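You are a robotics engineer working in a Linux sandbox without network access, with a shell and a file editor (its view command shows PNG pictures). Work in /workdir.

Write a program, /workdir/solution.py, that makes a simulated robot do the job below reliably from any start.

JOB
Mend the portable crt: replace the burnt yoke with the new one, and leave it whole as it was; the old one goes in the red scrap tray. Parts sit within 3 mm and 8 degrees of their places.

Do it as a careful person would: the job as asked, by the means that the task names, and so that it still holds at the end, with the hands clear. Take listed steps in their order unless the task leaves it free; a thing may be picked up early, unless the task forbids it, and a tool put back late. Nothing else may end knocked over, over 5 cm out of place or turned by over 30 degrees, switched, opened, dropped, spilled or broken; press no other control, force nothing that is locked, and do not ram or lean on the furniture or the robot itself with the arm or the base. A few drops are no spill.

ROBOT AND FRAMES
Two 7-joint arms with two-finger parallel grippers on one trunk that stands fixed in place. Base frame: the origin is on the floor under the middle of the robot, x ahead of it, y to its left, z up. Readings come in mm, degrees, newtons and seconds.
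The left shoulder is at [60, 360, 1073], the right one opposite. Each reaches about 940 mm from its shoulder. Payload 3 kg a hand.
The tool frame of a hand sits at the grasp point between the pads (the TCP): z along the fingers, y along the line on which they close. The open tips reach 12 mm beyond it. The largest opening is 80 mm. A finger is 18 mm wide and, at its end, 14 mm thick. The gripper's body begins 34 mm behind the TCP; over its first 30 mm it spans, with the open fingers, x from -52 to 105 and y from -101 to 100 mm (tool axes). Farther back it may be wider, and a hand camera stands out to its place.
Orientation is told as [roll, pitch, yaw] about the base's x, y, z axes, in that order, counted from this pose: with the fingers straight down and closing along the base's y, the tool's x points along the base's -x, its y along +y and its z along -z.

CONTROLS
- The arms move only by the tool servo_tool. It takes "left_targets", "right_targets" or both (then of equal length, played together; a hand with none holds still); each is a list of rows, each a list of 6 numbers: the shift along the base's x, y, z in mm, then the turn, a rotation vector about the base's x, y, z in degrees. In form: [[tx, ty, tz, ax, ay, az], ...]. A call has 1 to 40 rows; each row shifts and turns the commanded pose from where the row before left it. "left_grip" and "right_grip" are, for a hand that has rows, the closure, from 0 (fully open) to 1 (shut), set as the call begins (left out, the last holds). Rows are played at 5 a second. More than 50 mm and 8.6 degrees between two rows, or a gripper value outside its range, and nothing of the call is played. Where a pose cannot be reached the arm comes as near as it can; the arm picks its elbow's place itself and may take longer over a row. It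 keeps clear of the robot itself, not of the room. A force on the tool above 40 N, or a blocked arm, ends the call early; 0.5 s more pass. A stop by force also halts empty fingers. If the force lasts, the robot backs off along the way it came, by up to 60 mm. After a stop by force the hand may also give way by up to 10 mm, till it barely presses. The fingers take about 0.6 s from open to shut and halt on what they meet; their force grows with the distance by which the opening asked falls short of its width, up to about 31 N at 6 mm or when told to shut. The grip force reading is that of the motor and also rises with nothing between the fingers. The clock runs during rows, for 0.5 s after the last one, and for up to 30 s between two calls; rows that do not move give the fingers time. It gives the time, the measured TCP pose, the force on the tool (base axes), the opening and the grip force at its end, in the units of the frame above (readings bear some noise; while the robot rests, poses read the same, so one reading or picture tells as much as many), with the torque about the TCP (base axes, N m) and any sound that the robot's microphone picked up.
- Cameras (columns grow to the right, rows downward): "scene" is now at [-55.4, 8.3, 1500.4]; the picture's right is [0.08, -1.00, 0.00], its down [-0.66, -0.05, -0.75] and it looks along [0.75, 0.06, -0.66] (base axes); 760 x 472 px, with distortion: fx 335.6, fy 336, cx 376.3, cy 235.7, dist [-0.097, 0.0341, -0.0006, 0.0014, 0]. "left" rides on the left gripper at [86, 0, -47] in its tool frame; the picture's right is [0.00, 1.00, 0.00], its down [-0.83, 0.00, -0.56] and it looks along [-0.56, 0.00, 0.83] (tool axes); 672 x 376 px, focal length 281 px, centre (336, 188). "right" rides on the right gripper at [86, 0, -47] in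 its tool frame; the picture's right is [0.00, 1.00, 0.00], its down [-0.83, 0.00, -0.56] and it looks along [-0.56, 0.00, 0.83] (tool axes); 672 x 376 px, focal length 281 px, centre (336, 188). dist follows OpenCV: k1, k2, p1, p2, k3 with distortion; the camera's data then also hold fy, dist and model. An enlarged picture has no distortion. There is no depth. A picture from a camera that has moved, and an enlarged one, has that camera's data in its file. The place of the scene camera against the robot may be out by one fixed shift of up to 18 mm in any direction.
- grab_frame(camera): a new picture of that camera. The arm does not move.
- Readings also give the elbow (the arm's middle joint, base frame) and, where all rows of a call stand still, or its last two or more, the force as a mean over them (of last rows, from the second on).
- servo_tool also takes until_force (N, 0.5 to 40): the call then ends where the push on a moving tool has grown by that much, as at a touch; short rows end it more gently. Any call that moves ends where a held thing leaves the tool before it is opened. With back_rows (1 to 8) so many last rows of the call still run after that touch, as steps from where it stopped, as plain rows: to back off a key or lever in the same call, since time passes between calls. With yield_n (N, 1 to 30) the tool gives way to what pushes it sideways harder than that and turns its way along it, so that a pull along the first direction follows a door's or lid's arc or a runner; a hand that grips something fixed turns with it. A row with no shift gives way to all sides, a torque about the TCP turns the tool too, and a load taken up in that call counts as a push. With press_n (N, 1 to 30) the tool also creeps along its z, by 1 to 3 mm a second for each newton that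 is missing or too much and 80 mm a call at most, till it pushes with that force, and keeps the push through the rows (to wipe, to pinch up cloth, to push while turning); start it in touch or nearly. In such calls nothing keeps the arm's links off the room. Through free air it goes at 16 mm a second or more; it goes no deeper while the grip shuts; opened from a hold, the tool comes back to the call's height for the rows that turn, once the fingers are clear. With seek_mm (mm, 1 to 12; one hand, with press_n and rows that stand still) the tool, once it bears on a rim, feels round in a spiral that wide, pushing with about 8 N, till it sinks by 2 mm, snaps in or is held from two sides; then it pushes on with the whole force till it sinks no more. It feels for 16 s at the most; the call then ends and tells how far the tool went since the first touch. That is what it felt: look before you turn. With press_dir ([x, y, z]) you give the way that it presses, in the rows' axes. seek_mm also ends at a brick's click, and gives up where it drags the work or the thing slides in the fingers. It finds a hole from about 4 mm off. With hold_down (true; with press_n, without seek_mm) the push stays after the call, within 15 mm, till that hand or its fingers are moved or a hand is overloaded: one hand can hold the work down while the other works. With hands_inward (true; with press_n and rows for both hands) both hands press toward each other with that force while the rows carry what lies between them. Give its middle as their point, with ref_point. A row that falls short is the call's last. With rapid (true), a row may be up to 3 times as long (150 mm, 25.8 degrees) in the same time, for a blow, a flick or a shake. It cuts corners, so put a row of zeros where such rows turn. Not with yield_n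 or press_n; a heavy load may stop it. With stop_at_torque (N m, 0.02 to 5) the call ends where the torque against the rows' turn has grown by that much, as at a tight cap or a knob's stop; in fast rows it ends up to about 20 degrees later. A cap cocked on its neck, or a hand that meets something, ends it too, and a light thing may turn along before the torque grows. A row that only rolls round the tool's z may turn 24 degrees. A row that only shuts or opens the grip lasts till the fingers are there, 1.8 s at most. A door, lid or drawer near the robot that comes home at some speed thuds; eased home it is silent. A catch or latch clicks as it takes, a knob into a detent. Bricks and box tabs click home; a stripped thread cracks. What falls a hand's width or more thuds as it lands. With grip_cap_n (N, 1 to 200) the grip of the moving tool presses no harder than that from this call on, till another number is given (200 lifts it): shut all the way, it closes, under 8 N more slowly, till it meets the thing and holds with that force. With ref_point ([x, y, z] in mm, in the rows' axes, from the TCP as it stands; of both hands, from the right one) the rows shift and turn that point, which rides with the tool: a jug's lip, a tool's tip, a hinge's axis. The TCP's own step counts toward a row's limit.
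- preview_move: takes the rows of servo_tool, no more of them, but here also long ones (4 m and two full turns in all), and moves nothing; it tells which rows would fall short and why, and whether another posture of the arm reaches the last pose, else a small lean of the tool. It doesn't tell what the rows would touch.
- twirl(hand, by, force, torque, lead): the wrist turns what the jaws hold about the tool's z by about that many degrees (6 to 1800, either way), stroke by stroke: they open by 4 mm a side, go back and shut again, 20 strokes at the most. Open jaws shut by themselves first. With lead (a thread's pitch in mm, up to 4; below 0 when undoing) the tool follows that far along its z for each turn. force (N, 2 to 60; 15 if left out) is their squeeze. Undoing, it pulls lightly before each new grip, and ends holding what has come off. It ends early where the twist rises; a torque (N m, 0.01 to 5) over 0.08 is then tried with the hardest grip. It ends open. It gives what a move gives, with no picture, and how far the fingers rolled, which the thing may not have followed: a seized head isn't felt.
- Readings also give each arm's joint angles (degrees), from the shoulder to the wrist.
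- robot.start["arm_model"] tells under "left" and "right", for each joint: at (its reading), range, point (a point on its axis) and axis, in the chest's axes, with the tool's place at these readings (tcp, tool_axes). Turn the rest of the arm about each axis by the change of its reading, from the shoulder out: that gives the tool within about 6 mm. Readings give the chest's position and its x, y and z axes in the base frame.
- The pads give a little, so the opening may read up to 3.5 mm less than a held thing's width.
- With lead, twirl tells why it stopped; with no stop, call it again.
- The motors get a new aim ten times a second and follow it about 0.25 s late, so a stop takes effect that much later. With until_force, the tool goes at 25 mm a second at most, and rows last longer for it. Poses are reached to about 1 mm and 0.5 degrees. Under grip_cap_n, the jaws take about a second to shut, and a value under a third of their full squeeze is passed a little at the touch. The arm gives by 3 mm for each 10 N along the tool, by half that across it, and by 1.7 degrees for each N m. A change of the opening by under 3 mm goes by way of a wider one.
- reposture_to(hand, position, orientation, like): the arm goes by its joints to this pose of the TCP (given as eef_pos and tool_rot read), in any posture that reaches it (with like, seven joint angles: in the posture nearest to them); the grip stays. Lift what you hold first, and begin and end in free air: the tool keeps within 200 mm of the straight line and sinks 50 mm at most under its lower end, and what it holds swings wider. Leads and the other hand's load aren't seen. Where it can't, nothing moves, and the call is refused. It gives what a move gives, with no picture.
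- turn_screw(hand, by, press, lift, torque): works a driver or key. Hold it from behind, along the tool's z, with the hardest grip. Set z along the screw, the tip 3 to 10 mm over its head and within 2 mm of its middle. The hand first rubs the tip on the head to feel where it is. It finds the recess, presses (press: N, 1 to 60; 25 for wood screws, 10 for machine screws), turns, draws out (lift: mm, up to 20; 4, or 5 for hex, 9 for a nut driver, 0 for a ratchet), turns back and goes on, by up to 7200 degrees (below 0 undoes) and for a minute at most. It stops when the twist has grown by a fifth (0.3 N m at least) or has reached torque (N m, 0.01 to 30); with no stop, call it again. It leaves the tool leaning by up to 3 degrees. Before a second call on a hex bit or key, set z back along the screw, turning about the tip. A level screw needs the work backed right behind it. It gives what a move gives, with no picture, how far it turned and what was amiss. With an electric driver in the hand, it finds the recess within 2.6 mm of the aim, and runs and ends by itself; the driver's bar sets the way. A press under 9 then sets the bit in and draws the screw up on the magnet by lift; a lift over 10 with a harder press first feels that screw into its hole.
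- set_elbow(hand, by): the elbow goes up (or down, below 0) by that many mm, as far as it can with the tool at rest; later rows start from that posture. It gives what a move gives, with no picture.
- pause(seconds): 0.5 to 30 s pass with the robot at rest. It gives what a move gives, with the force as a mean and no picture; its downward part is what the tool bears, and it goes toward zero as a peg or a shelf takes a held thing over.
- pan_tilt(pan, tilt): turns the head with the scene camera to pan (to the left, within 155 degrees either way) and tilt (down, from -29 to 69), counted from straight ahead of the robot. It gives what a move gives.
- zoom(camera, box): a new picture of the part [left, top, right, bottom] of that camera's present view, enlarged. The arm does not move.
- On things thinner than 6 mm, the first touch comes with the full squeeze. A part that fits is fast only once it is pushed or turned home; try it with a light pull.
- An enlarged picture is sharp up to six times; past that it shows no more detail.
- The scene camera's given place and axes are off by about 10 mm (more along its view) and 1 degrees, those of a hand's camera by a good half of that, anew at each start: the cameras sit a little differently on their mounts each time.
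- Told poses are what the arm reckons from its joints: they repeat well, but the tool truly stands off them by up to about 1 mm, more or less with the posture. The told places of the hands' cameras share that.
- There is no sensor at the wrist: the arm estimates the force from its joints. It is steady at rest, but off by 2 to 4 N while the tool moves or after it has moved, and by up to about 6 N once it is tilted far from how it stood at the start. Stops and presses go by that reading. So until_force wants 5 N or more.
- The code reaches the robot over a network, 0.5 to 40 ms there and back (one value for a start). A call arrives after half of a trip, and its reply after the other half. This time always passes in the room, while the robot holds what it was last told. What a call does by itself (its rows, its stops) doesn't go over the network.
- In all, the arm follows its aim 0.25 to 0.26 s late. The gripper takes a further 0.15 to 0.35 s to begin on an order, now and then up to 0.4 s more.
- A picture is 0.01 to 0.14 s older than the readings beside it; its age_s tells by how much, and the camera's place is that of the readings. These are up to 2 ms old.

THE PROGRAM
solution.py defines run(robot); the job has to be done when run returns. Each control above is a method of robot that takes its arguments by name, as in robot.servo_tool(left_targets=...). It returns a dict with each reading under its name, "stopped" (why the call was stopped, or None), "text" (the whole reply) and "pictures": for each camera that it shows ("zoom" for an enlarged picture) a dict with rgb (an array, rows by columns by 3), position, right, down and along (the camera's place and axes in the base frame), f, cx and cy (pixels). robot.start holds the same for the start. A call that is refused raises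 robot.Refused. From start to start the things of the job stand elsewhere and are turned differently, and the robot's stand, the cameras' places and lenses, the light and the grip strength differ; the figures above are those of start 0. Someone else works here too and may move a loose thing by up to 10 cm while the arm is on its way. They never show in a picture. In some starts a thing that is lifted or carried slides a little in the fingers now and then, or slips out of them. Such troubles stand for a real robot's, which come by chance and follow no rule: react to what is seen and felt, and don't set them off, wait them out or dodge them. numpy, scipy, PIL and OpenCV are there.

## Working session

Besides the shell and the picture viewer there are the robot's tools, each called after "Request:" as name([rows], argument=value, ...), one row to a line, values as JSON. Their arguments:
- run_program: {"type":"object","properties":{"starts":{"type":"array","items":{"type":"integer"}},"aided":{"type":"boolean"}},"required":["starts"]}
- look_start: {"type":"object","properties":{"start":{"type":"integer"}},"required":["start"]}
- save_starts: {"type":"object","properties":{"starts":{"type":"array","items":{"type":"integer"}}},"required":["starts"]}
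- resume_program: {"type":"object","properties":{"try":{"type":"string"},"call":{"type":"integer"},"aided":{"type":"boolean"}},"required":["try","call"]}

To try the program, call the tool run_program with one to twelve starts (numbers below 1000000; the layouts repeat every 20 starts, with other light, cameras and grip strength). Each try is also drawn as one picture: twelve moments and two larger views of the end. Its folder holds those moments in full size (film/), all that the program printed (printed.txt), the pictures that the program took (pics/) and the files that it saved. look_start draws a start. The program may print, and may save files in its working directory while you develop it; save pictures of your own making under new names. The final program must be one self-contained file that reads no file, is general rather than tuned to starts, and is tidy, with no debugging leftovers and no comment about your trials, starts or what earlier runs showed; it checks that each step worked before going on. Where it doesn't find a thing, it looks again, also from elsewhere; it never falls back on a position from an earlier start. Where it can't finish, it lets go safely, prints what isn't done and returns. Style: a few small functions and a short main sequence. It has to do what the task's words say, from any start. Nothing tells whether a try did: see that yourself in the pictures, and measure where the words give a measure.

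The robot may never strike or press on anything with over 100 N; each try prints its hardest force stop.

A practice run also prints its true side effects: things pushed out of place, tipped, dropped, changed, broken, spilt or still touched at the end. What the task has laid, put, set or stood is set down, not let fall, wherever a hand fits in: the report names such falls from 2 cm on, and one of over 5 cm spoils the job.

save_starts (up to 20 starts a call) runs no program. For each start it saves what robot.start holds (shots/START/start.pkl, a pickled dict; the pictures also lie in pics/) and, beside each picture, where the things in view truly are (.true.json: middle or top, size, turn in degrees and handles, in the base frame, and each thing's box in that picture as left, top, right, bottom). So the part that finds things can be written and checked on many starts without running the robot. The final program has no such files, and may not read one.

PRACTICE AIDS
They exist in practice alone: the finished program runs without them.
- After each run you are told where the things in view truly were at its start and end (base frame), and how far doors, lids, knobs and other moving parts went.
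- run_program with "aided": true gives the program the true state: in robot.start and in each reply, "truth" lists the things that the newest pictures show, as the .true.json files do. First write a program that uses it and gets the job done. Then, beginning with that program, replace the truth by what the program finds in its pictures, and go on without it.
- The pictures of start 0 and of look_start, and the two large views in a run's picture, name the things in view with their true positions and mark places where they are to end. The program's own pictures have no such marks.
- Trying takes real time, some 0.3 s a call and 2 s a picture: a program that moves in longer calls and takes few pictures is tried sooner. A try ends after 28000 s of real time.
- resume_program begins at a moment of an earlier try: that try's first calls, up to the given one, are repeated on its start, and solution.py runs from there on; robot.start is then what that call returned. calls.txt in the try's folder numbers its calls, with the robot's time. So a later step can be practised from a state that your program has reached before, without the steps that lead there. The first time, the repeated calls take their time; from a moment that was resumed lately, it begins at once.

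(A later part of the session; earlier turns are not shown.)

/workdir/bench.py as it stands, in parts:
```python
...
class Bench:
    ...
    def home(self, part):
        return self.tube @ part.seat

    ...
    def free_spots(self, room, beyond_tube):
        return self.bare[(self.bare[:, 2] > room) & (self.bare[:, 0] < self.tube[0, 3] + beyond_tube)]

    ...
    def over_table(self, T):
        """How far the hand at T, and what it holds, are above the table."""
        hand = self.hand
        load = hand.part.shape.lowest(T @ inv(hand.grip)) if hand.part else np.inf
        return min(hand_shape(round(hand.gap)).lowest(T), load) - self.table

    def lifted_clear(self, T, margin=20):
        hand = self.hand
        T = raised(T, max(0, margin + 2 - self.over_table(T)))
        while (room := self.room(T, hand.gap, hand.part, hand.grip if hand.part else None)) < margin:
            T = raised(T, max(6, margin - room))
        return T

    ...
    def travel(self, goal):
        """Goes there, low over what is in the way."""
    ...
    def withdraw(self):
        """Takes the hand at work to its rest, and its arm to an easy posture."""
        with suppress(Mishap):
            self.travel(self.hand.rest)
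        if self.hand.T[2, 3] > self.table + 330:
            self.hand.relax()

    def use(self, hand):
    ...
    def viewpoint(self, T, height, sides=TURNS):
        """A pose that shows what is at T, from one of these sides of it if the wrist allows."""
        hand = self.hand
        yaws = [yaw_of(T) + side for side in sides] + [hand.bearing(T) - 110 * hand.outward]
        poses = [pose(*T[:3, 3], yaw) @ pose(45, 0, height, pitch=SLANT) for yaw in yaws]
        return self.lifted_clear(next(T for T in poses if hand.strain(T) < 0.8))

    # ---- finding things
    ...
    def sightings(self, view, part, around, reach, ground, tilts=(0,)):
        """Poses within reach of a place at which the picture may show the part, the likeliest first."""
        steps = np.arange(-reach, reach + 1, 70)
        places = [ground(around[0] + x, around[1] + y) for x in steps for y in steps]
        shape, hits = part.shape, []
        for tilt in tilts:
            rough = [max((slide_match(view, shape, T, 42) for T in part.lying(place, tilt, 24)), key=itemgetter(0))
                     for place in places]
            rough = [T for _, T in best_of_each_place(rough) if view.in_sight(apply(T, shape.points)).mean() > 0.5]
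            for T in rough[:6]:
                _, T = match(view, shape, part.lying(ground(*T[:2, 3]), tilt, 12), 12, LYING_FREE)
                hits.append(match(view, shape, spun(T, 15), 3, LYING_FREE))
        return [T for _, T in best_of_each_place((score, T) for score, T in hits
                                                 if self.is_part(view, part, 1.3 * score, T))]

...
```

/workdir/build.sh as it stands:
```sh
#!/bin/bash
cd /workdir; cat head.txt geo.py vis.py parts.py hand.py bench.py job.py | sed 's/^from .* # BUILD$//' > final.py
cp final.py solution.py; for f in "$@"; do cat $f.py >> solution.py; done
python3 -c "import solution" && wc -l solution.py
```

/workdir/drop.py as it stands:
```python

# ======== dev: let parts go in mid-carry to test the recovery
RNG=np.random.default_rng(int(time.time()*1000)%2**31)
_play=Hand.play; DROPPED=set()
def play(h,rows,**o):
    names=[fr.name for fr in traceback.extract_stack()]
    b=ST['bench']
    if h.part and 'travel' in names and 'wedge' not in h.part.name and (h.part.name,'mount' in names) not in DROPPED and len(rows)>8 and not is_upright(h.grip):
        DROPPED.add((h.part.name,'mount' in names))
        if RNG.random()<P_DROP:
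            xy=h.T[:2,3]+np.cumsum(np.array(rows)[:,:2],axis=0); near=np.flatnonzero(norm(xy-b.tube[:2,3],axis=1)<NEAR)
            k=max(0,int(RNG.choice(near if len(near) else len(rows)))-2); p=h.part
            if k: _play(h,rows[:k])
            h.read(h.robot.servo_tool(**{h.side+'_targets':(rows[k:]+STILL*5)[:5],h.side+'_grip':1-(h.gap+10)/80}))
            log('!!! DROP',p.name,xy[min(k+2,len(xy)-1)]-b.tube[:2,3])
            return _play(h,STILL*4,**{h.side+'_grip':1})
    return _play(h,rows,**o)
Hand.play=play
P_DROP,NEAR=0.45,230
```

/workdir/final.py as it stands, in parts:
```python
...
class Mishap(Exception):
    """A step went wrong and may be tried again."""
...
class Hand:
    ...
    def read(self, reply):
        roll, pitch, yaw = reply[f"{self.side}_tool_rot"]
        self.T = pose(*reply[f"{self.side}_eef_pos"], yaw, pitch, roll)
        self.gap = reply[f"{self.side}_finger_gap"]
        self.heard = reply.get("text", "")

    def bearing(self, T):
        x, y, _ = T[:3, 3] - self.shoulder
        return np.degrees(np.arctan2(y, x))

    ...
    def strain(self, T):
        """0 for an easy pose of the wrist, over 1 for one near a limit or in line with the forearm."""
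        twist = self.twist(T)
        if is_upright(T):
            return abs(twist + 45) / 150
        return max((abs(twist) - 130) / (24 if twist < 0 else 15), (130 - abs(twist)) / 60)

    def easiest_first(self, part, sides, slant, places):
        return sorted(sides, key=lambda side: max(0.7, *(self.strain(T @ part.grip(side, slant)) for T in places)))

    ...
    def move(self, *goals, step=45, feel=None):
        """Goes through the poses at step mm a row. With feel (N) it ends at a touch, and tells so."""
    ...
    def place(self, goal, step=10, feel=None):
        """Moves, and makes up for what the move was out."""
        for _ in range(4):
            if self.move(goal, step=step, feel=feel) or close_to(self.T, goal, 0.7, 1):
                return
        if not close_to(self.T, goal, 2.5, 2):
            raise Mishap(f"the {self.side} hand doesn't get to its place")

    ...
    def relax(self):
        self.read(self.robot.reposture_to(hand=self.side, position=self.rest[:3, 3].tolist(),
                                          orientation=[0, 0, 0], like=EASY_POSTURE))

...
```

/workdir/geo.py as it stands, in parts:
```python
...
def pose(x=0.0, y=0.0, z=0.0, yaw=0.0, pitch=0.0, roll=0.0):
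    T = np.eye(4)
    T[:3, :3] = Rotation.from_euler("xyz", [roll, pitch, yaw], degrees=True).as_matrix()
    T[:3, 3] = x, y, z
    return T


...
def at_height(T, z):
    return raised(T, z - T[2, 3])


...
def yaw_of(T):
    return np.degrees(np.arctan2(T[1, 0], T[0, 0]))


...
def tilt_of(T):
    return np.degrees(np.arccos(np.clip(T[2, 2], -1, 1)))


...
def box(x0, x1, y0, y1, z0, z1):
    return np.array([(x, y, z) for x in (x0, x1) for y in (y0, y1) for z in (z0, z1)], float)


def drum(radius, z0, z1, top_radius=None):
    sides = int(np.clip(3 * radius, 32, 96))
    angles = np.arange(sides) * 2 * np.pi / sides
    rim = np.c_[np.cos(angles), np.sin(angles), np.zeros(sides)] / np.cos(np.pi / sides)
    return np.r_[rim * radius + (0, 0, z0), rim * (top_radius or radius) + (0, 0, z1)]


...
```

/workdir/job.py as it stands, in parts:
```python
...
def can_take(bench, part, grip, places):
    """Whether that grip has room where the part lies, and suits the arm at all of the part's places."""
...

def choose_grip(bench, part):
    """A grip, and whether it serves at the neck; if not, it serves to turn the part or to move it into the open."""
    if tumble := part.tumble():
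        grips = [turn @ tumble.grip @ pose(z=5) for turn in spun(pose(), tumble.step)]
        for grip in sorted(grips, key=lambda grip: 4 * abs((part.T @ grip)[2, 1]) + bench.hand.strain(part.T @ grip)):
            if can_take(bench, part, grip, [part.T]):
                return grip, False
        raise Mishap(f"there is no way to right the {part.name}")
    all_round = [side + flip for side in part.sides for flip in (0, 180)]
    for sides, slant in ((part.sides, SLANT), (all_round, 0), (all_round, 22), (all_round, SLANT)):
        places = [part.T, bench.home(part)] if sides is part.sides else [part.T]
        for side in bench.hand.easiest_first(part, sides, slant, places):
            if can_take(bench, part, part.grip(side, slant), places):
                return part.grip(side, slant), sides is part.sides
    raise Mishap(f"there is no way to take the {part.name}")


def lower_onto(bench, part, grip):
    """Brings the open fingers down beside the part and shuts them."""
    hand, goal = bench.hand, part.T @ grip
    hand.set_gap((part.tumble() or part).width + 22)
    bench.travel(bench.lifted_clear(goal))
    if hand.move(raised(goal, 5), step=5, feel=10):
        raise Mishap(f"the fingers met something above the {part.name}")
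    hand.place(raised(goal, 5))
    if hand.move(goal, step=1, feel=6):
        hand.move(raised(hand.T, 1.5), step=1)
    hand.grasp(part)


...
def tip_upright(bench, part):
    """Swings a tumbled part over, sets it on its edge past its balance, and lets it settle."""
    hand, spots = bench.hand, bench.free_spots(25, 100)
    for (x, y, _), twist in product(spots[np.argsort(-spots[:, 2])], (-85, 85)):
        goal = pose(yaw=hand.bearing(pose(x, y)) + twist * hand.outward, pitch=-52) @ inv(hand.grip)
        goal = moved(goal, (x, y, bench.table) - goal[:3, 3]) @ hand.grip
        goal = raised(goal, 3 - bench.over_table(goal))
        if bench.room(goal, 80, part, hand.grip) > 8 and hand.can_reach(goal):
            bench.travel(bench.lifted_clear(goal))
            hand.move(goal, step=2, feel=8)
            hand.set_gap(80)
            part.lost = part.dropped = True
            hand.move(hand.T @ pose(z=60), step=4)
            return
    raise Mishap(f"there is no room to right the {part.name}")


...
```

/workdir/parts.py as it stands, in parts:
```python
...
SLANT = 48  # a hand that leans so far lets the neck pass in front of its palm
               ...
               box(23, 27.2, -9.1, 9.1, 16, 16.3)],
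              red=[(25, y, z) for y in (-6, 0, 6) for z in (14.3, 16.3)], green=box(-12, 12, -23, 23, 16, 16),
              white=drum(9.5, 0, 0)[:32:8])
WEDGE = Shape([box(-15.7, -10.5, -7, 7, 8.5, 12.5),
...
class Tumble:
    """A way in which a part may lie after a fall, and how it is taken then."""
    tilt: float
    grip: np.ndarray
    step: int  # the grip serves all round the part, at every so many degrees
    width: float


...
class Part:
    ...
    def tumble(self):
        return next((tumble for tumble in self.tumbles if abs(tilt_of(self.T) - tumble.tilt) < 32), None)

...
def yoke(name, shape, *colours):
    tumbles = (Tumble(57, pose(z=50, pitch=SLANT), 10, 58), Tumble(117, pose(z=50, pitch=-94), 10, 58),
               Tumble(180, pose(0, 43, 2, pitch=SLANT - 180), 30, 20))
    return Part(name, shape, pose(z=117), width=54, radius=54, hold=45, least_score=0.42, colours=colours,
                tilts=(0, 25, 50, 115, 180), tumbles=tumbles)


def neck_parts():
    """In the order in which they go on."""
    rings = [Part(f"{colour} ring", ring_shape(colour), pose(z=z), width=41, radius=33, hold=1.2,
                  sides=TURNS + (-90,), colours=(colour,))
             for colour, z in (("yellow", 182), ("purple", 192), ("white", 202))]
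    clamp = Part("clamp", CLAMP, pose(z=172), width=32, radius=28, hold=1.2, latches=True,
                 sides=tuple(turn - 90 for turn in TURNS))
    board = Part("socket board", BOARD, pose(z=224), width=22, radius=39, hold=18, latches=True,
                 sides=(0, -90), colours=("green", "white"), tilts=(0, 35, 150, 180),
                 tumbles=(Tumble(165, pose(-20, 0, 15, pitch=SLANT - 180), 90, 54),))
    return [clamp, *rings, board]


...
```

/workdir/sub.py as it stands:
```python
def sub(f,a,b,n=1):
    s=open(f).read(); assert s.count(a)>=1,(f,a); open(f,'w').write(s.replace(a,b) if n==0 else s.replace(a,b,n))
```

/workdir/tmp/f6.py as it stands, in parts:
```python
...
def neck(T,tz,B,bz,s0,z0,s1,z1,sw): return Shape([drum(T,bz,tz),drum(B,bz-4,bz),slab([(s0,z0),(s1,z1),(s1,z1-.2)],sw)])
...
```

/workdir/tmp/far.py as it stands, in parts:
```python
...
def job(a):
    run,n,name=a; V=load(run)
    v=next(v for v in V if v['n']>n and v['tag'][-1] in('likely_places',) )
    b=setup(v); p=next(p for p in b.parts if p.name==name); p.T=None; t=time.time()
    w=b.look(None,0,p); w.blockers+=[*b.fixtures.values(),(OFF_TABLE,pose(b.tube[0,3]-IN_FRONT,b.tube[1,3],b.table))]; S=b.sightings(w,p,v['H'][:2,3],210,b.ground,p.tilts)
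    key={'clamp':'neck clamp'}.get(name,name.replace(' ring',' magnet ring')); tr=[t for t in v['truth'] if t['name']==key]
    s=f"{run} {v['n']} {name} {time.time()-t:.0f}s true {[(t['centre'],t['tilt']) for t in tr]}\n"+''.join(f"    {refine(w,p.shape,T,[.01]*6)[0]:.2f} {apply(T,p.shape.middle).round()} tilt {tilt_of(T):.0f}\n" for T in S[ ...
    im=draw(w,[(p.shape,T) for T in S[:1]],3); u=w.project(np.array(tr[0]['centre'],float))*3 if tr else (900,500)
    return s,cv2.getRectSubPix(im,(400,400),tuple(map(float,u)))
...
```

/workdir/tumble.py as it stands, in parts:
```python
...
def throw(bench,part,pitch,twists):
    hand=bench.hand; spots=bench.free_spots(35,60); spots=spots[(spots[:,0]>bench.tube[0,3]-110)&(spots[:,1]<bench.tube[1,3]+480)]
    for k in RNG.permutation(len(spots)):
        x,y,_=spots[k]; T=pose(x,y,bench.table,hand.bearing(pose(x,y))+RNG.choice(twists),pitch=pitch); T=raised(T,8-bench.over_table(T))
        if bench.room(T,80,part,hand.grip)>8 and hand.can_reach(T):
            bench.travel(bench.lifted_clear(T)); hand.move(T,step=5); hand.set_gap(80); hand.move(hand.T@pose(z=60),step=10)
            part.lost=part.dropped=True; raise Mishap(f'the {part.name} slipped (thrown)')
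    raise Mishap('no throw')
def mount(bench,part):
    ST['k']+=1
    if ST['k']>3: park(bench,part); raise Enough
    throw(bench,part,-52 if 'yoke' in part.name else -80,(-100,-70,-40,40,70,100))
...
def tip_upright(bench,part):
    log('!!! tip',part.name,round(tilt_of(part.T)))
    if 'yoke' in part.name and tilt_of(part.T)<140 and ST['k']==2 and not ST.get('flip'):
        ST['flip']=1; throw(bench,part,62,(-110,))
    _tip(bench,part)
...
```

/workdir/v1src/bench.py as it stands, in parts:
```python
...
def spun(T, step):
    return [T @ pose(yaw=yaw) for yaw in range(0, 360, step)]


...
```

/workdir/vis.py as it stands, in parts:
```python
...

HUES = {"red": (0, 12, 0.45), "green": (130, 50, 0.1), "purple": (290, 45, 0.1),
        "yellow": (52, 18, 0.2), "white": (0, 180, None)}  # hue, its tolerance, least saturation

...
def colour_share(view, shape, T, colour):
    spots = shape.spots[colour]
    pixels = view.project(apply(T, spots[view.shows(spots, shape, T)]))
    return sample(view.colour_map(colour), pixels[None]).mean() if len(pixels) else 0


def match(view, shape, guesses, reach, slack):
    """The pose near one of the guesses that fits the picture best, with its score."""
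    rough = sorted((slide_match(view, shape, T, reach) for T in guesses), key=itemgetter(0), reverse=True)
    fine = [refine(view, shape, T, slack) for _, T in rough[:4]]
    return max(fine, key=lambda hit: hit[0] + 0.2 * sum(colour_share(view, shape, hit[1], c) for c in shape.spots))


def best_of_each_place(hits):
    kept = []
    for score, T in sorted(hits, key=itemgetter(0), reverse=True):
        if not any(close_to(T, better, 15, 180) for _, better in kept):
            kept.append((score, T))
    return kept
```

View /workdir/tmp/m.png

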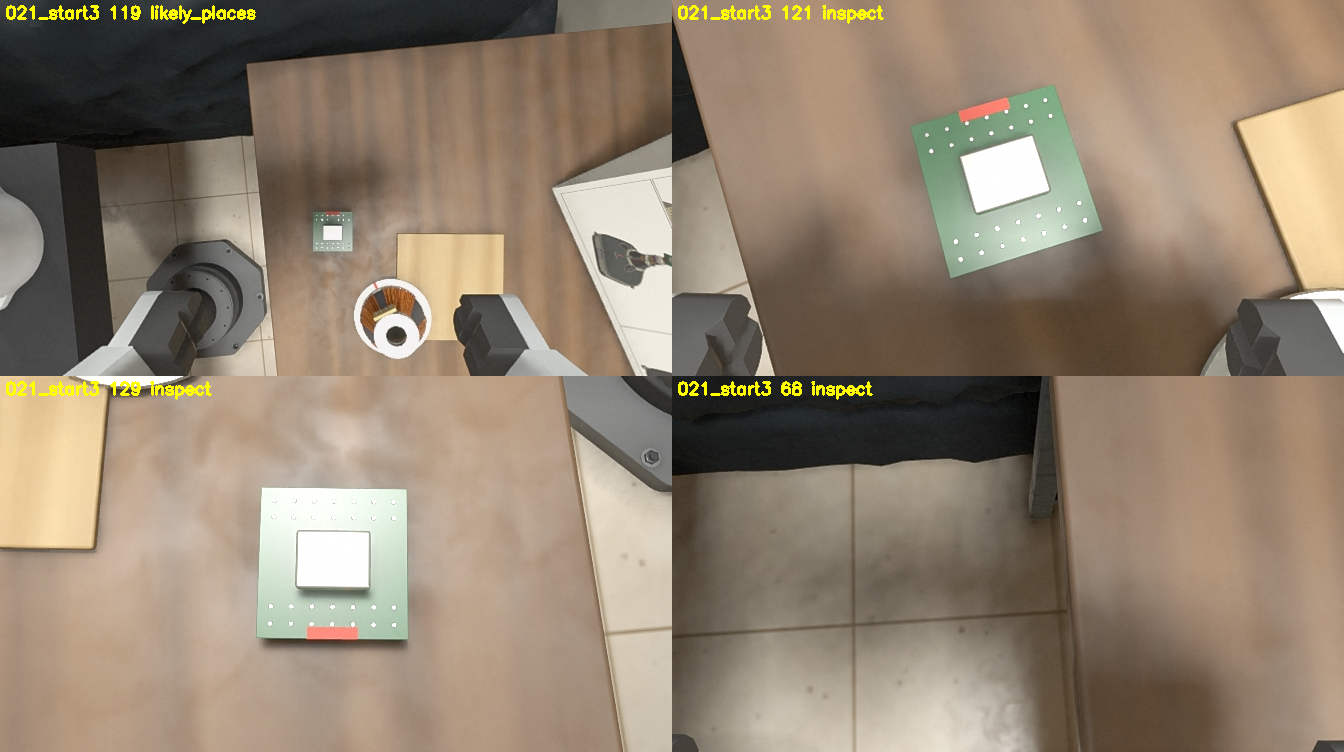

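```bash
cd /workdir; python3 - <<'E'
from sub import sub
sub('parts.py','''              red=[(25, y, z) for y in (-6, 0, 6) for z in (14.3, 16.3)], green=box(-12, 12, -23, 23, 16, 16),
              white=drum(9.5, 0, 0)[:32:8])''','''              red=[(25, y, z) for y in (-6, 0, 6) for z in (14.3, 16.3)],
              green=box(-12, 12, -23, 23, 16, 16), tan=box(-12, 18, -22, 22, 14.4, 14.4))''')
sub('parts.py','colours=("green", "white")','colours=("green", "tan")')
sub('vis.py','''"purple": (290, 45, 0.1),
''','''"purple": (290, 45, 0.1), "tan": (46, 15, 0.17),
''')
sub('vis.py','''def match(view''','''def merit(view, shape, score, T):
    return score + 0.2 * sum(colour_share(view, shape, T, colour) for colour in shape.spots)


def match(view''')
sub('vis.py',"key=lambda hit: hit[0] + 0.2 * sum(colour_share(view, shape, hit[1], c) for c in shape.spots))","key=lambda hit: merit(view, shape, *hit))")
sub('bench.py','best_of_each_place((score, T) for score, T in hits','best_of_each_place((merit(view, shape, score, T), T) for score, T in hits')
sub('parts.py','''    grip: np.ndarray
    step: int  # the grip serves all round the part, at every so many degrees
    width: float
''','''    point: tuple  # that comes between the pads
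    width: float
    slants: tuple
    step: int  # the grips serve all round the part, at every so many degrees

    def grips(self, slant):
        return [turn @ pose(*self.point, pitch=slant) @ pose(z=5) for turn in spun(pose(), self.step)]
''')
sub('parts.py','''    tumbles = (Tumble(57, pose(z=50, pitch=SLANT), 10, 58), Tumble(117, pose(z=50, pitch=-94), 10, 58),
               Tumble(180, pose(0, 43, 2, pitch=SLANT - 180), 30, 20))
''','''    tumbles = (Tumble(tilt=57, point=(0, 0, 50), width=58, slants=(SLANT, 22, 0), step=10),
               Tumble(tilt=117, point=(0, 0, 50), width=58, slants=(-94,), step=10),
               Tumble(tilt=180, point=(0, 43, 2), width=20, slants=(-132, -158, 180), step=30))
''')
sub('parts.py','Tumble(165, pose(-20, 0, 15, pitch=SLANT - 180), 90, 54)','Tumble(tilt=165, point=(-20, 0, 15), width=54, slants=(-132, -158, 180), step=90)')
s=open('job.py').read(); a=s.index('def choose_grip'); b=s.index('def lower_onto')
s=s[:a]+'''def other_grips(hand, part):
    """Grips that serve to right a part, to turn it or to move it into the open; the best first."""
    if tumble := part.tumble():
        for slant in tumble.slants:
            yield from sorted(tumble.grips(slant),
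                              key=lambda grip: 4 * abs((part.T @ grip)[2, 1]) + hand.strain(part.T @ grip))
    else:
        all_round = [side + flip for side in part.sides for flip in (0, 180)]
        for slant in (0, 22, SLANT):
            yield from (part.grip(side, slant) for side in hand.easiest_first(part, all_round, slant, [part.T]))


def choose_grip(bench, part):
    """A grip, and whether it also serves at the neck."""
    places = [part.T, bench.home(part)]
    for side in bench.hand.easiest_first(part, part.sides, SLANT, places):
        if can_take(bench, part, part.grip(side), places):
            return part.grip(side), True
    for grip in other_grips(bench.hand, part):
        if can_take(bench, part, grip, [part.T]):
            return grip, False
    raise Mishap(f"there is no way to take the {part.name}")


'''+s[b:]
open('job.py','w').write(s)
sub('job.py','''    for (x, y, _), twist in product(spots[np.argsort(-spots[:, 2])], (-85, 85)):
        goal = pose(yaw=hand.bearing(pose(x, y)) + twist * hand.outward, pitch=-52) @ inv(hand.grip)
''','''    way = np.sign(hand.twist(hand.T)) * hand.outward
    for (x, y, _), twist in product(spots[np.argsort(-spots[:, 2])], (85, -85)):
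        goal = pose(yaw=hand.bearing(pose(x, y)) + way * twist, pitch=-52) @ inv(hand.grip)
''')
sub('job.py','''            hand.move(hand.T @ pose(z=60), step=4)
            return
''','''            hand.move(hand.T @ pose(z=60), step=4)
            return bench.withdraw()
''')
sub('bench.py','''        with suppress(Mishap):
            self.travel(self.hand.rest)
        if self.hand.T[2, 3] > self.table + 330:
            self.hand.relax()
''','''        hand = self.hand
        try:
            self.travel(hand.rest)
        except Mishap:
            with suppress(Mishap):
                hand.move(at_height(hand.T, hand.rest[2, 3]), step=20)
        if hand.T[2, 3] > self.table + 250:
            hand.relax()
''')
sub('bench.py','''        """A pose that shows what is at T, from one of these sides of it if the wrist allows."""
        hand = self.hand
        yaws = [yaw_of(T) + side for side in sides] + [hand.bearing(T) - 110 * hand.outward]
''','''        """A pose that shows what is at T, from one of these sides of it if the wrist and the room allow."""
        hand = self.hand
        yaws = [yaw_of(T) + side for side in sides]
        yaws += [hand.bearing(T) + twist * hand.outward for twist in (-110, -145, 110)]
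''')
sub('bench.py','''        return self.lifted_clear(next(T for T in poses if hand.strain(T) < 0.8))
''','''        poses = [self.lifted_clear(place) for place in poses if hand.strain(place) < 0.8]
        return min(poses, key=lambda place: max(place[2, 3], T[2, 3] + height + 60))
''')
sub('tumble.py',"throw(bench,part,62,","throw(bench,part,80,")
sub('tumble.py',"free_spots(35,60)","free_spots(35,20)")
sub('tmp/far.py',"A=[(","A=[('021_start3',117,'socket board'),('021_start3',60,'socket board'),('021_start3',90,'socket board'),('021_start7',56,'socket board'),('017_start15',53,'socket board'),('017_start16',53,'socket board'),('017_start3',54,'socket board')] or [(")
sub('tmp/far.py',"tilt {tilt_of(T):.0f}\\n","tilt {tilt_of(T):.0f} {[round(float(colour_share(w,p.shape,T,c)),2) for c in p.shape.spots]}\\n")
sub('tmp/far.py',"S[:4]","S[:2]")
E
./build.sh dev tumble; OMP_NUM_THREADS=1 python3 tmp/far.py
```

```text
1381 solution.py
021_start3 119 socket board 48s true [([540.0, 332.0, 754.0], 0)]
    0.71 [540. 333. 752.] tilt 1 [1.0, 0.75, 0.0]
    0.71 [416. 165. 757.] tilt 172 [0.0, 0.0, 1.0]
021_start3 66 socket board 43s true [([503.0, 175.0, 754.0], 0)]
    0.67 [502. 175. 752.] tilt 1 [0.99, 1.0, 0.0]
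    0.67 [417. 380. 757.] tilt 152 [0.0, 0.0, 1.0]
021_start3 92 socket board 49s true [([647.0, 436.0, 754.0], 180)]
    0.87 [646. 436. 756.] tilt 179 [0.73, 0.0, 1.0]
    0.56 [418. 434. 754.] tilt 173 [0.0, 0.0, 1.0]
021_start7 64 socket board 48s true [([761.0, 276.0, 754.0], 180)]
    0.76 [762. 276. 755.] tilt 177 [0.67, 0.0, 1.0]
    0.55 [613. 174. 769.] tilt 21 [0.0, 1.0, 0.0]
017_start15 61 socket board 54s true [([602.0, 197.0, 760.0], 180)]
    0.85 [603. 197. 758.] tilt 179 [0.98, 0.0, 1.0]
    0.62 [382.   9. 758.] tilt 154 [0.0, 0.0, 1.0]
017_start16 61 socket board 50s true [([606.0, 250.0, 764.0], 26)]
    0.79 [606. 250. 761.] tilt 21 [1.0, 1.0, 0.0]
    0.57 [608. 243. 760.] tilt 28 [0.95, 1.0, 0.0]
017_start3 62 socket board 47s true [([655.0, 111.0, 754.0], 180)]
    0.87 [655. 111. 756.] tilt 180 [0.85, 0.0, 1.0]
    0.55 [420. 245. 753.] tilt 175 [0.0, 0.0, 1.0]
```

```bash
cd /workdir; python3 - <<'E'
t=open('tumble.py').read().replace("ST['k']>3","ST['k']>2"); d=open('drop.py').read().replace('P_DROP,NEAR=0.45,230','P_DROP,NEAR=0.3,300')
open('both.py','w').write(f'''
_run2=run
def run(robot):
    far=any(t['name']=='socket board' and t['centre'][0]>680 for t in robot.start['truth'])
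    exec({t!r} if far else {d!r},globals()); _run2(robot)
''')
E
./build.sh dev both
```

```text
1357 solution.py
```

Request:
run_program(starts=[0,11,1,2,3,4,5,107], aided=true)

```text
start 0: the program ran to its end; ended at 755 s after 181 calls; force stops 0; side effects: yk new on the floor; picture: runs/022_start0/film.png
truly, at the start (base frame, mm): new yoke middle [737.0, 272.0, 772.0], turned -34.0 degrees; yoke wedge middle [707.0, -156.0, 853.0], turned -120.0 degrees; yoke wedge middle [805.0, -100.0, 853.0], turned 0.0 degrees; yoke wedge middle [707.0, -44.0, 853.0], turned 120.0 degrees; yellow magnet ring middle [736.0, -100.0, 927.0], turned -90.0 degrees; purple magnet ring middle [736.0, -100.0, 937.0], turned -90.0 degrees; white magnet ring middle [736.0, -100.0, 947.0], turned -90.0 degrees; neck clamp middle [740.0, -106.0, 917.0], turned -90.0 degrees; socket board middle [740.0, -100.0, 979.0], turned -90.0 degrees; burnt yoke middle [740.0, -100.0, 884.0], turned -90.0 degrees; scrap top [791.0, -376.0, 744.0], turned -92.0 degrees
truly, at the end (base frame, mm): new yoke middle [294.0, -64.0, 27.0], turned -60.0 degrees; yoke wedge middle [707.0, -156.0, 853.0], turned -120.0 degrees; yoke wedge middle [805.0, -100.0, 853.0], turned 0.0 degrees; yoke wedge middle [707.0, -44.0, 853.0], turned 120.0 degrees; yellow magnet ring middle [736.0, -100.0, 927.0], turned -90.0 degrees; purple magnet ring middle [736.0, -100.0, 937.0], turned -90.0 degrees; white magnet ring middle [736.0, -100.0, 947.0], turned -90.0 degrees; neck clamp middle [740.0, -106.0, 917.0], turned -90.0 degrees; socket board middle [740.0, -100.0, 979.0], turned -90.0 degrees; burnt yoke middle [740.0, -100.0, 884.0], turned -90.0 degrees; scrap top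 [791.0, -376.0, 744.0], turned -92.0 degrees
[55] Trying again: the new yoke slipped (thrown).
[109] Trying again: the new yoke slipped (thrown).
[136] Trying again: the new yoke slipped (thrown).
[179] Stopped: the new yoke is nowhere to be seen. Not done: new yoke; socket board.
real 2716 cpu 977

start 11: the program ran to its end; ended at 737 s after 191 calls; force stops 0; side effects: yk new on the floor; picture: runs/022_start11/film.png
truly, at the start (base frame, mm): new yoke middle [744.0, 358.0, 771.0], turned 64.0 degrees; yoke wedge middle [657.0, -56.0, 853.0], turned -120.0 degrees; yoke wedge middle [755.0, 0.0, 853.0], turned 0.0 degrees; yoke wedge middle [657.0, 56.0, 853.0], turned 120.0 degrees; yellow magnet ring middle [686.0, 0.0, 927.0], turned -90.0 degrees; purple magnet ring middle [686.0, 0.0, 937.0], turned -90.0 degrees; white magnet ring middle [686.0, 0.0, 947.0], turned -90.0 degrees; neck clamp middle [690.0, -6.0, 917.0], turned -90.0 degrees; socket board middle [690.0, 0.0, 979.0], turned -90.0 degrees; burnt yoke middle [690.0, 0.0, 884.0], turned -90.0 degrees; scrap top [725.0, -327.0, 744.0], turned -53.0 degrees
truly, at the end (base frame, mm): new yoke middle [589.0, 420.0, 27.0], turned -93.0 degrees; yoke wedge middle [657.0, -56.0, 853.0], turned -120.0 degrees; yoke wedge middle [755.0, 0.0, 853.0], turned 0.0 degrees; yoke wedge middle [657.0, 56.0, 853.0], turned 120.0 degrees; yellow magnet ring middle [686.0, 0.0, 927.0], turned -90.0 degrees; purple magnet ring middle [686.0, 0.0, 937.0], turned -90.0 degrees; white magnet ring middle [686.0, 0.0, 947.0], turned -90.0 degrees; neck clamp middle [690.0, -6.0, 917.0], turned -90.0 degrees; socket board middle [690.0, 0.0, 979.0], turned -90.0 degrees; burnt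 yoke middle [690.0, 0.0, 884.0], turned -90.0 degrees; scrap top [725.0, -327.0, 744.0], turned -53.0 degrees
[80] Trying again: the new yoke slipped (thrown).
[138] Trying again: the new yoke slipped (thrown).
[164] Trying again: the new yoke slipped (thrown).
[189] Stopped: the new yoke is nowhere to be seen. Not done: new yoke; socket board.
real 2642 cpu 933

start 1: the program ran to its end; ended at 1000 s after 342 calls; force stops 0; side effects: none; picture: runs/022_start1/film.png
truly, at the start (base frame, mm): new yoke middle [506.0, 246.0, 771.0], turned -8.0 degrees; yoke wedge middle [557.0, -106.0, 853.0], turned -120.0 degrees; yoke wedge middle [655.0, -50.0, 853.0], turned 0.0 degrees; yoke wedge middle [557.0, 6.0, 853.0], turned 120.0 degrees; yellow magnet ring middle [586.0, -50.0, 927.0], turned -90.0 degrees; purple magnet ring middle [586.0, -50.0, 937.0], turned -90.0 degrees; white magnet ring middle [586.0, -50.0, 947.0], turned -90.0 degrees; neck clamp middle [590.0, -56.0, 917.0], turned -90.0 degrees; socket board middle [590.0, -50.0, 979.0], turned -90.0 degrees; burnt yoke middle [590.0, -50.0, 884.0], turned -90.0 degrees; scrap top [605.0, -322.0, 744.0], turned -96.0 degrees; yoke board middle [599.0, 244.0, 743.0], turned -89.0 degrees; tube leaflet middle [890.0, 321.0, 873.0], turned -90.0 degrees
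truly, at the end (base frame, mm): new yoke middle [558.0, 145.0, 776.0], turned 45.0 degrees; yoke wedge middle [554.0, -115.0, 850.0], turned -120.0 degrees; yoke wedge middle [664.0, -50.0, 850.0], turned 0.0 degrees; yoke wedge middle [555.0, 15.0, 850.0], turned 120.0 degrees; yellow magnet ring middle [655.0, 507.0, 745.0], turned 2.0 degrees; purple magnet ring middle [644.0, 220.0, 758.0], turned 68.0 degrees; white magnet ring middle [575.0, 507.0, 745.0], turned -19.0 degrees; neck clamp middle [739.0, 307.0, 745.0], turned -42.0 degrees; socket board middle [607.0, 196.0, 760.0], turned -60.0 degrees; burnt yoke middle [606.0, -323.0, 771.0], turned -126.0 degrees; scrap top [605.0, -322.0, 744.0], turned -96.0 degrees; red scrap tray middle [605.0, -322.0, 756.0], turned -96.0 degrees
[53] Trying again: the socket board slipped out of the fingers.
[111] Trying again: the purple ring slipped out of the fingers.
[282] Trying again: the new yoke slipped out of the fingers.
[294] Trying again: there is no way to take the new yoke.
[303] Trying again: there is no way to take the new yoke.
[312] Trying again: there is no way to take the new yoke.
[321] Trying again: there is no way to take the new yoke.
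[330] Trying again: there is no way to take the new yoke.
[339] Trying again: there is no way to take the new yoke.
[340] Stopped: the new yoke could not be put in its place. Not done: fit the new yoke; push in the wedge at -60 degrees; push in the wedge at 180 degrees; p
real 1940 cpu 368

start 2: the program ran to its end; ended at 1378 s after 485 calls; force stops 0; side effects: yk purple on the floor; picture: runs/022_start2/film.png
truly, at the start (base frame, mm): new yoke middle [508.0, 379.0, 773.0], turned -136.0 degrees; yoke wedge middle [507.0, -6.0, 853.0], turned -120.0 degrees; yoke wedge middle [605.0, 50.0, 853.0], turned 0.0 degrees; yoke wedge middle [507.0, 106.0, 853.0], turned 120.0 degrees; yellow magnet ring middle [536.0, 50.0, 927.0], turned -90.0 degrees; purple magnet ring middle [536.0, 50.0, 937.0], turned -90.0 degrees; white magnet ring middle [536.0, 50.0, 947.0], turned -90.0 degrees; neck clamp middle [540.0, 44.0, 917.0], turned -90.0 degrees; socket board middle [540.0, 50.0, 979.0], turned -90.0 degrees; burnt yoke middle [540.0, 50.0, 884.0], turned -90.0 degrees; scrap top [545.0, -256.0, 744.0], turned -61.0 degrees
truly, at the end (base frame, mm): new yoke middle [540.0, 50.0, 884.0], turned -89.0 degrees; yoke wedge middle [507.0, -6.0, 853.0], turned -119.0 degrees; yoke wedge middle [605.0, 50.0, 853.0], turned 0.0 degrees; yoke wedge middle [506.0, 106.0, 853.0], turned 124.0 degrees; yellow magnet ring middle [604.0, 606.0, 745.0], turned -3.0 degrees; purple magnet ring middle [127.0, 676.0, 5.0], turned -160.0 degrees; white magnet ring middle [522.0, 606.0, 745.0], turned -22.0 degrees; neck clamp middle [547.0, 213.0, 745.0], turned -146.0 degrees; socket board middle [684.0, 249.0, 754.0], turned -65.0 degrees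; burnt yoke middle [544.0, -254.0, 771.0], turned -132.0 degrees; scrap top [545.0, -256.0, 744.0], turned -61.0 degrees; yoke board middle [524.0, 315.0, 743.0], turned -80.0 degrees; red scrap tray middle [545.0, -256.0, 756.0], turned -61.0 degrees
[105] Trying again: the purple ring slipped out of the fingers.
[396] Trying again: the clamp slipped out of the fingers.
[417] Trying again: the fingers met something above the clamp.
[430] Trying again: the fingers met something above the clamp.
[443] Trying again: the fingers met something above the clamp.
[456] Trying again: the fingers met something above the clamp.
[469] Trying again: the fingers met something above the clamp.
[482] Trying again: the fingers met something above the clamp.
[483] Stopped: the clamp could not be put in its place. Not done: put back the clamp; put back the yellow ring; put back the purple ring; put back the white
real 2440 cpu 361

start 3: the program ran to its end; ended at 1336 s after 467 calls; force stops 0; side effects: none; picture: runs/022_start3/film.png
truly, at the start (base frame, mm): new yoke middle [609.0, 205.0, 772.0], turned -157.0 degrees; yoke wedge middle [607.0, -106.0, 853.0], turned -120.0 degrees; yoke wedge middle [705.0, -50.0, 853.0], turned 0.0 degrees; yoke wedge middle [607.0, 6.0, 853.0], turned 120.0 degrees; yellow magnet ring middle [636.0, -50.0, 927.0], turned -90.0 degrees; purple magnet ring middle [636.0, -50.0, 937.0], turned -90.0 degrees; white magnet ring middle [636.0, -50.0, 947.0], turned -90.0 degrees; neck clamp middle [640.0, -56.0, 917.0], turned -90.0 degrees; socket board middle [640.0, -50.0, 979.0], turned -90.0 degrees; burnt yoke middle [640.0, -50.0, 884.0], turned -90.0 degrees; scrap top [704.0, -349.0, 744.0], turned -60.0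 degrees; portable tube middle [640.0, -50.0, 862.0], turned -90.0 degrees
truly, at the end (base frame, mm): new yoke middle [640.0, -50.0, 884.0], turned -89.0 degrees; yoke wedge middle [608.0, -106.0, 853.0], turned -120.0 degrees; yoke wedge middle [705.0, -50.0, 853.0], turned 1.0 degrees; yoke wedge middle [608.0, 7.0, 853.0], turned 120.0 degrees; yellow magnet ring middle [636.0, -51.0, 927.0], turned -90.0 degrees; purple magnet ring middle [201.0, 54.0, 51.0], turned -141.0 degrees; white magnet ring middle [553.0, 121.0, 745.0], turned -66.0 degrees; neck clamp middle [640.0, -56.0, 917.0], turned -90.0 degrees; socket board middle [624.0, 510.0, 754.0], turned -20.0 degrees; burnt yoke middle [703.0, -350.0, 771.0], turned -129.0 degrees; scrap top [704.0, -349.0, 744.0], turned -60.0 degrees
[81] Trying again: the white ring slipped out of the fingers.
[112] Trying again: the purple ring slipped out of the fingers.
[465] Stopped: the purple ring is nowhere to be seen. Not done: put back the purple ring; put back the white ring; put back the socket board.
real 2940 cpu 427

start 4: the program ran to its end; ended at 1712 s after 694 calls; force stops 0; side effects: none; picture: runs/022_start4/film.png
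truly, at the start (base frame, mm): new yoke middle [617.0, 354.0, 772.0], turned -108.0 degrees; yoke wedge middle [557.0, -56.0, 853.0], turned -120.0 degrees; yoke wedge middle [655.0, 0.0, 853.0], turned 0.0 degrees; yoke wedge middle [557.0, 56.0, 853.0], turned 120.0 degrees; yellow magnet ring middle [586.0, 0.0, 927.0], turned -90.0 degrees; purple magnet ring middle [586.0, 0.0, 937.0], turned -90.0 degrees; white magnet ring middle [586.0, 0.0, 947.0], turned -90.0 degrees; neck clamp middle [590.0, -6.0, 917.0], turned -90.0 degrees; socket board middle [590.0, 0.0, 979.0], turned -90.0 degrees; burnt yoke middle [590.0, 0.0, 884.0], turned -90.0 degrees; scrap top [631.0, -273.0, 744.0], turned -88.0 degrees; yoke board middle [585.0, 275.0, 743.0], turned -108.0 degrees; tube leaflet middle [874.0, 344.0, 873.0], turned -103.0 degrees
truly, at the end (base frame, mm): new yoke middle [590.0, 0.0, 884.0], turned -89.0 degrees; yoke wedge middle [558.0, -57.0, 853.0], turned -120.0 degrees; yoke wedge middle [656.0, 0.0, 853.0], turned 1.0 degrees; yoke wedge middle [558.0, 56.0, 853.0], turned 120.0 degrees; yellow magnet ring middle [586.0, -1.0, 927.0], turned -92.0 degrees; purple magnet ring middle [586.0, -1.0, 937.0], turned -89.0 degrees; white magnet ring middle [586.0, -1.0, 947.0], turned 90.0 degrees; neck clamp middle [590.0, -6.0, 917.0], turned -90.0 degrees; socket board middle [590.0, 0.0, 979.0], turned -91.0 degrees; burnt yoke middle [627.0, -270.0, 771.0], turned 38.0 degrees; scrap top [631.0, -272.0, 744.0], turned -88.0 degrees; yoke board middle [579.0, 272.0, 743.0], turned -109.0 degrees
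[82] Trying again: the white ring slipped out of the fingers.
[243] Trying again: the burnt yoke slipped out of the fingers.
[327] Trying again: the new yoke slipped out of the fingers.
[565] Trying again: the white ring slipped out of the fingers.
[586] Trying again: the fingers shut to 5.9 mm, which is not the white ring.
[692] The yoke is replaced and the tube is whole again.
real 2947 cpu 504

start 5: the program ran to its end; ended at 1449 s after 511 calls; force stops 0; side effects: yk yellow on the floor; picture: runs/022_start5/film.png
truly, at the start (base frame, mm): new yoke middle [666.0, 283.0, 772.0], turned -13.0 degrees; yoke wedge middle [557.0, -106.0, 853.0], turned -120.0 degrees; yoke wedge middle [655.0, -50.0, 853.0], turned 0.0 degrees; yoke wedge middle [557.0, 6.0, 853.0], turned 120.0 degrees; yellow magnet ring middle [586.0, -50.0, 927.0], turned -90.0 degrees; purple magnet ring middle [586.0, -50.0, 937.0], turned -90.0 degrees; white magnet ring middle [586.0, -50.0, 947.0], turned -90.0 degrees; neck clamp middle [590.0, -56.0, 917.0], turned -90.0 degrees; socket board middle [590.0, -50.0, 979.0], turned -90.0 degrees; burnt yoke middle [590.0, -50.0, 884.0], turned -90.0 degrees; scrap top [613.0, -340.0, 744.0], turned -114.0 degrees; portable tube middle [590.0, -50.0, 862.0], turned -90.0 degrees; yoke board middle [614.0, 216.0, 743.0], turned -96.0 degrees
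truly, at the end (base frame, mm): new yoke middle [591.0, -51.0, 884.0], turned -89.0 degrees; yoke wedge middle [557.0, -106.0, 853.0], turned -121.0 degrees; yoke wedge middle [655.0, -50.0, 853.0], turned 1.0 degrees; yoke wedge middle [558.0, 6.0, 853.0], turned 121.0 degrees; purple magnet ring middle [675.0, 485.0, 745.0], turned 1.0 degrees; white magnet ring middle [474.0, 505.0, 745.0], turned -15.0 degrees; neck clamp middle [590.0, -56.0, 917.0], turned -90.0 degrees; socket board middle [575.0, 509.0, 754.0], turned -19.0 degrees; burnt yoke middle [614.0, -340.0, 771.0], turned -128.0 degrees; scrap top [613.0, -340.0, 744.0], turned -114.0 degrees; red scrap tray middle [613.0, -340.0, 756.0], turned -114.0 degrees
[134] Trying again: the yellow ring slipped out of the fingers.
[265] Trying again: the burnt yoke slipped out of the fingers.
[402] Trying again: the clamp slipped out of the fingers.
[414] Trying again: there is no way to take the clamp.
[427] Trying again: the fingers met something above the clamp.
[509] Stopped: the yellow ring is nowhere to be seen. Not done: put back the yellow ring; put back the purple ring; put back the white ring; put back the so
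real 2584 cpu 442

start 107: the program ran to its end; ended at 1999 s after 785 calls; force stops 0; side effects: none; picture: runs/022_start107/film.png
truly, at the start (base frame, mm): new yoke middle [657.0, 343.0, 773.0], turned 148.0 degrees; yoke wedge middle [607.0, -6.0, 853.0], turned -120.0 degrees; yoke wedge middle [705.0, 50.0, 853.0], turned 0.0 degrees; yoke wedge middle [607.0, 106.0, 853.0], turned 120.0 degrees; yellow magnet ring middle [636.0, 50.0, 927.0], turned -90.0 degrees; purple magnet ring middle [636.0, 50.0, 937.0], turned -90.0 degrees; white magnet ring middle [636.0, 50.0, 947.0], turned -90.0 degrees; neck clamp middle [640.0, 44.0, 917.0], turned -90.0 degrees; socket board middle [640.0, 50.0, 979.0], turned -90.0 degrees; burnt yoke middle [640.0, 50.0, 884.0], turned -90.0 degrees; scrap top [625.0, -265.0, 744.0], turned -71.0 degrees
truly, at the end (base frame, mm): new yoke middle [641.0, 49.0, 884.0], turned -89.0 degrees; yoke wedge middle [607.0, -8.0, 853.0], turned -120.0 degrees; yoke wedge middle [705.0, 50.0, 853.0], turned 1.0 degrees; yoke wedge middle [607.0, 106.0, 853.0], turned 120.0 degrees; yellow magnet ring middle [636.0, 49.0, 927.0], turned -90.0 degrees; purple magnet ring middle [637.0, 49.0, 937.0], turned 91.0 degrees; white magnet ring middle [637.0, 49.0, 947.0], turned -91.0 degrees; neck clamp middle [640.0, 44.0, 917.0], turned -90.0 degrees; socket board middle [640.0, 49.0, 979.0], turned -90.0 degrees; burnt yoke middle [627.0, -301.0, 771.0], turned -139.0 degrees; scrap top [626.0, -301.0, 744.0], turned -77.0 degrees
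[54] Trying again: the socket board slipped out of the fingers.
[114] Trying again: the purple ring slipped out of the fingers.
[247] Trying again: the burnt yoke slipped out of the fingers.
[461] Trying again: the clamp slipped out of the fingers.
[516] Trying again: the yellow ring slipped out of the fingers.
[589] Trying again: the fingers met something above the purple ring.
[602] Trying again: the fingers met something above the purple ring.
[615] Trying again: the fingers met something above the purple ring.
[628] Trying again: the fingers met something above the purple ring.
[648] Trying again: the fingers shut to 28.0 mm, which is not the purple ring.
[783] The yoke is replaced and the tube is whole again.
real 3090 cpu 512
```

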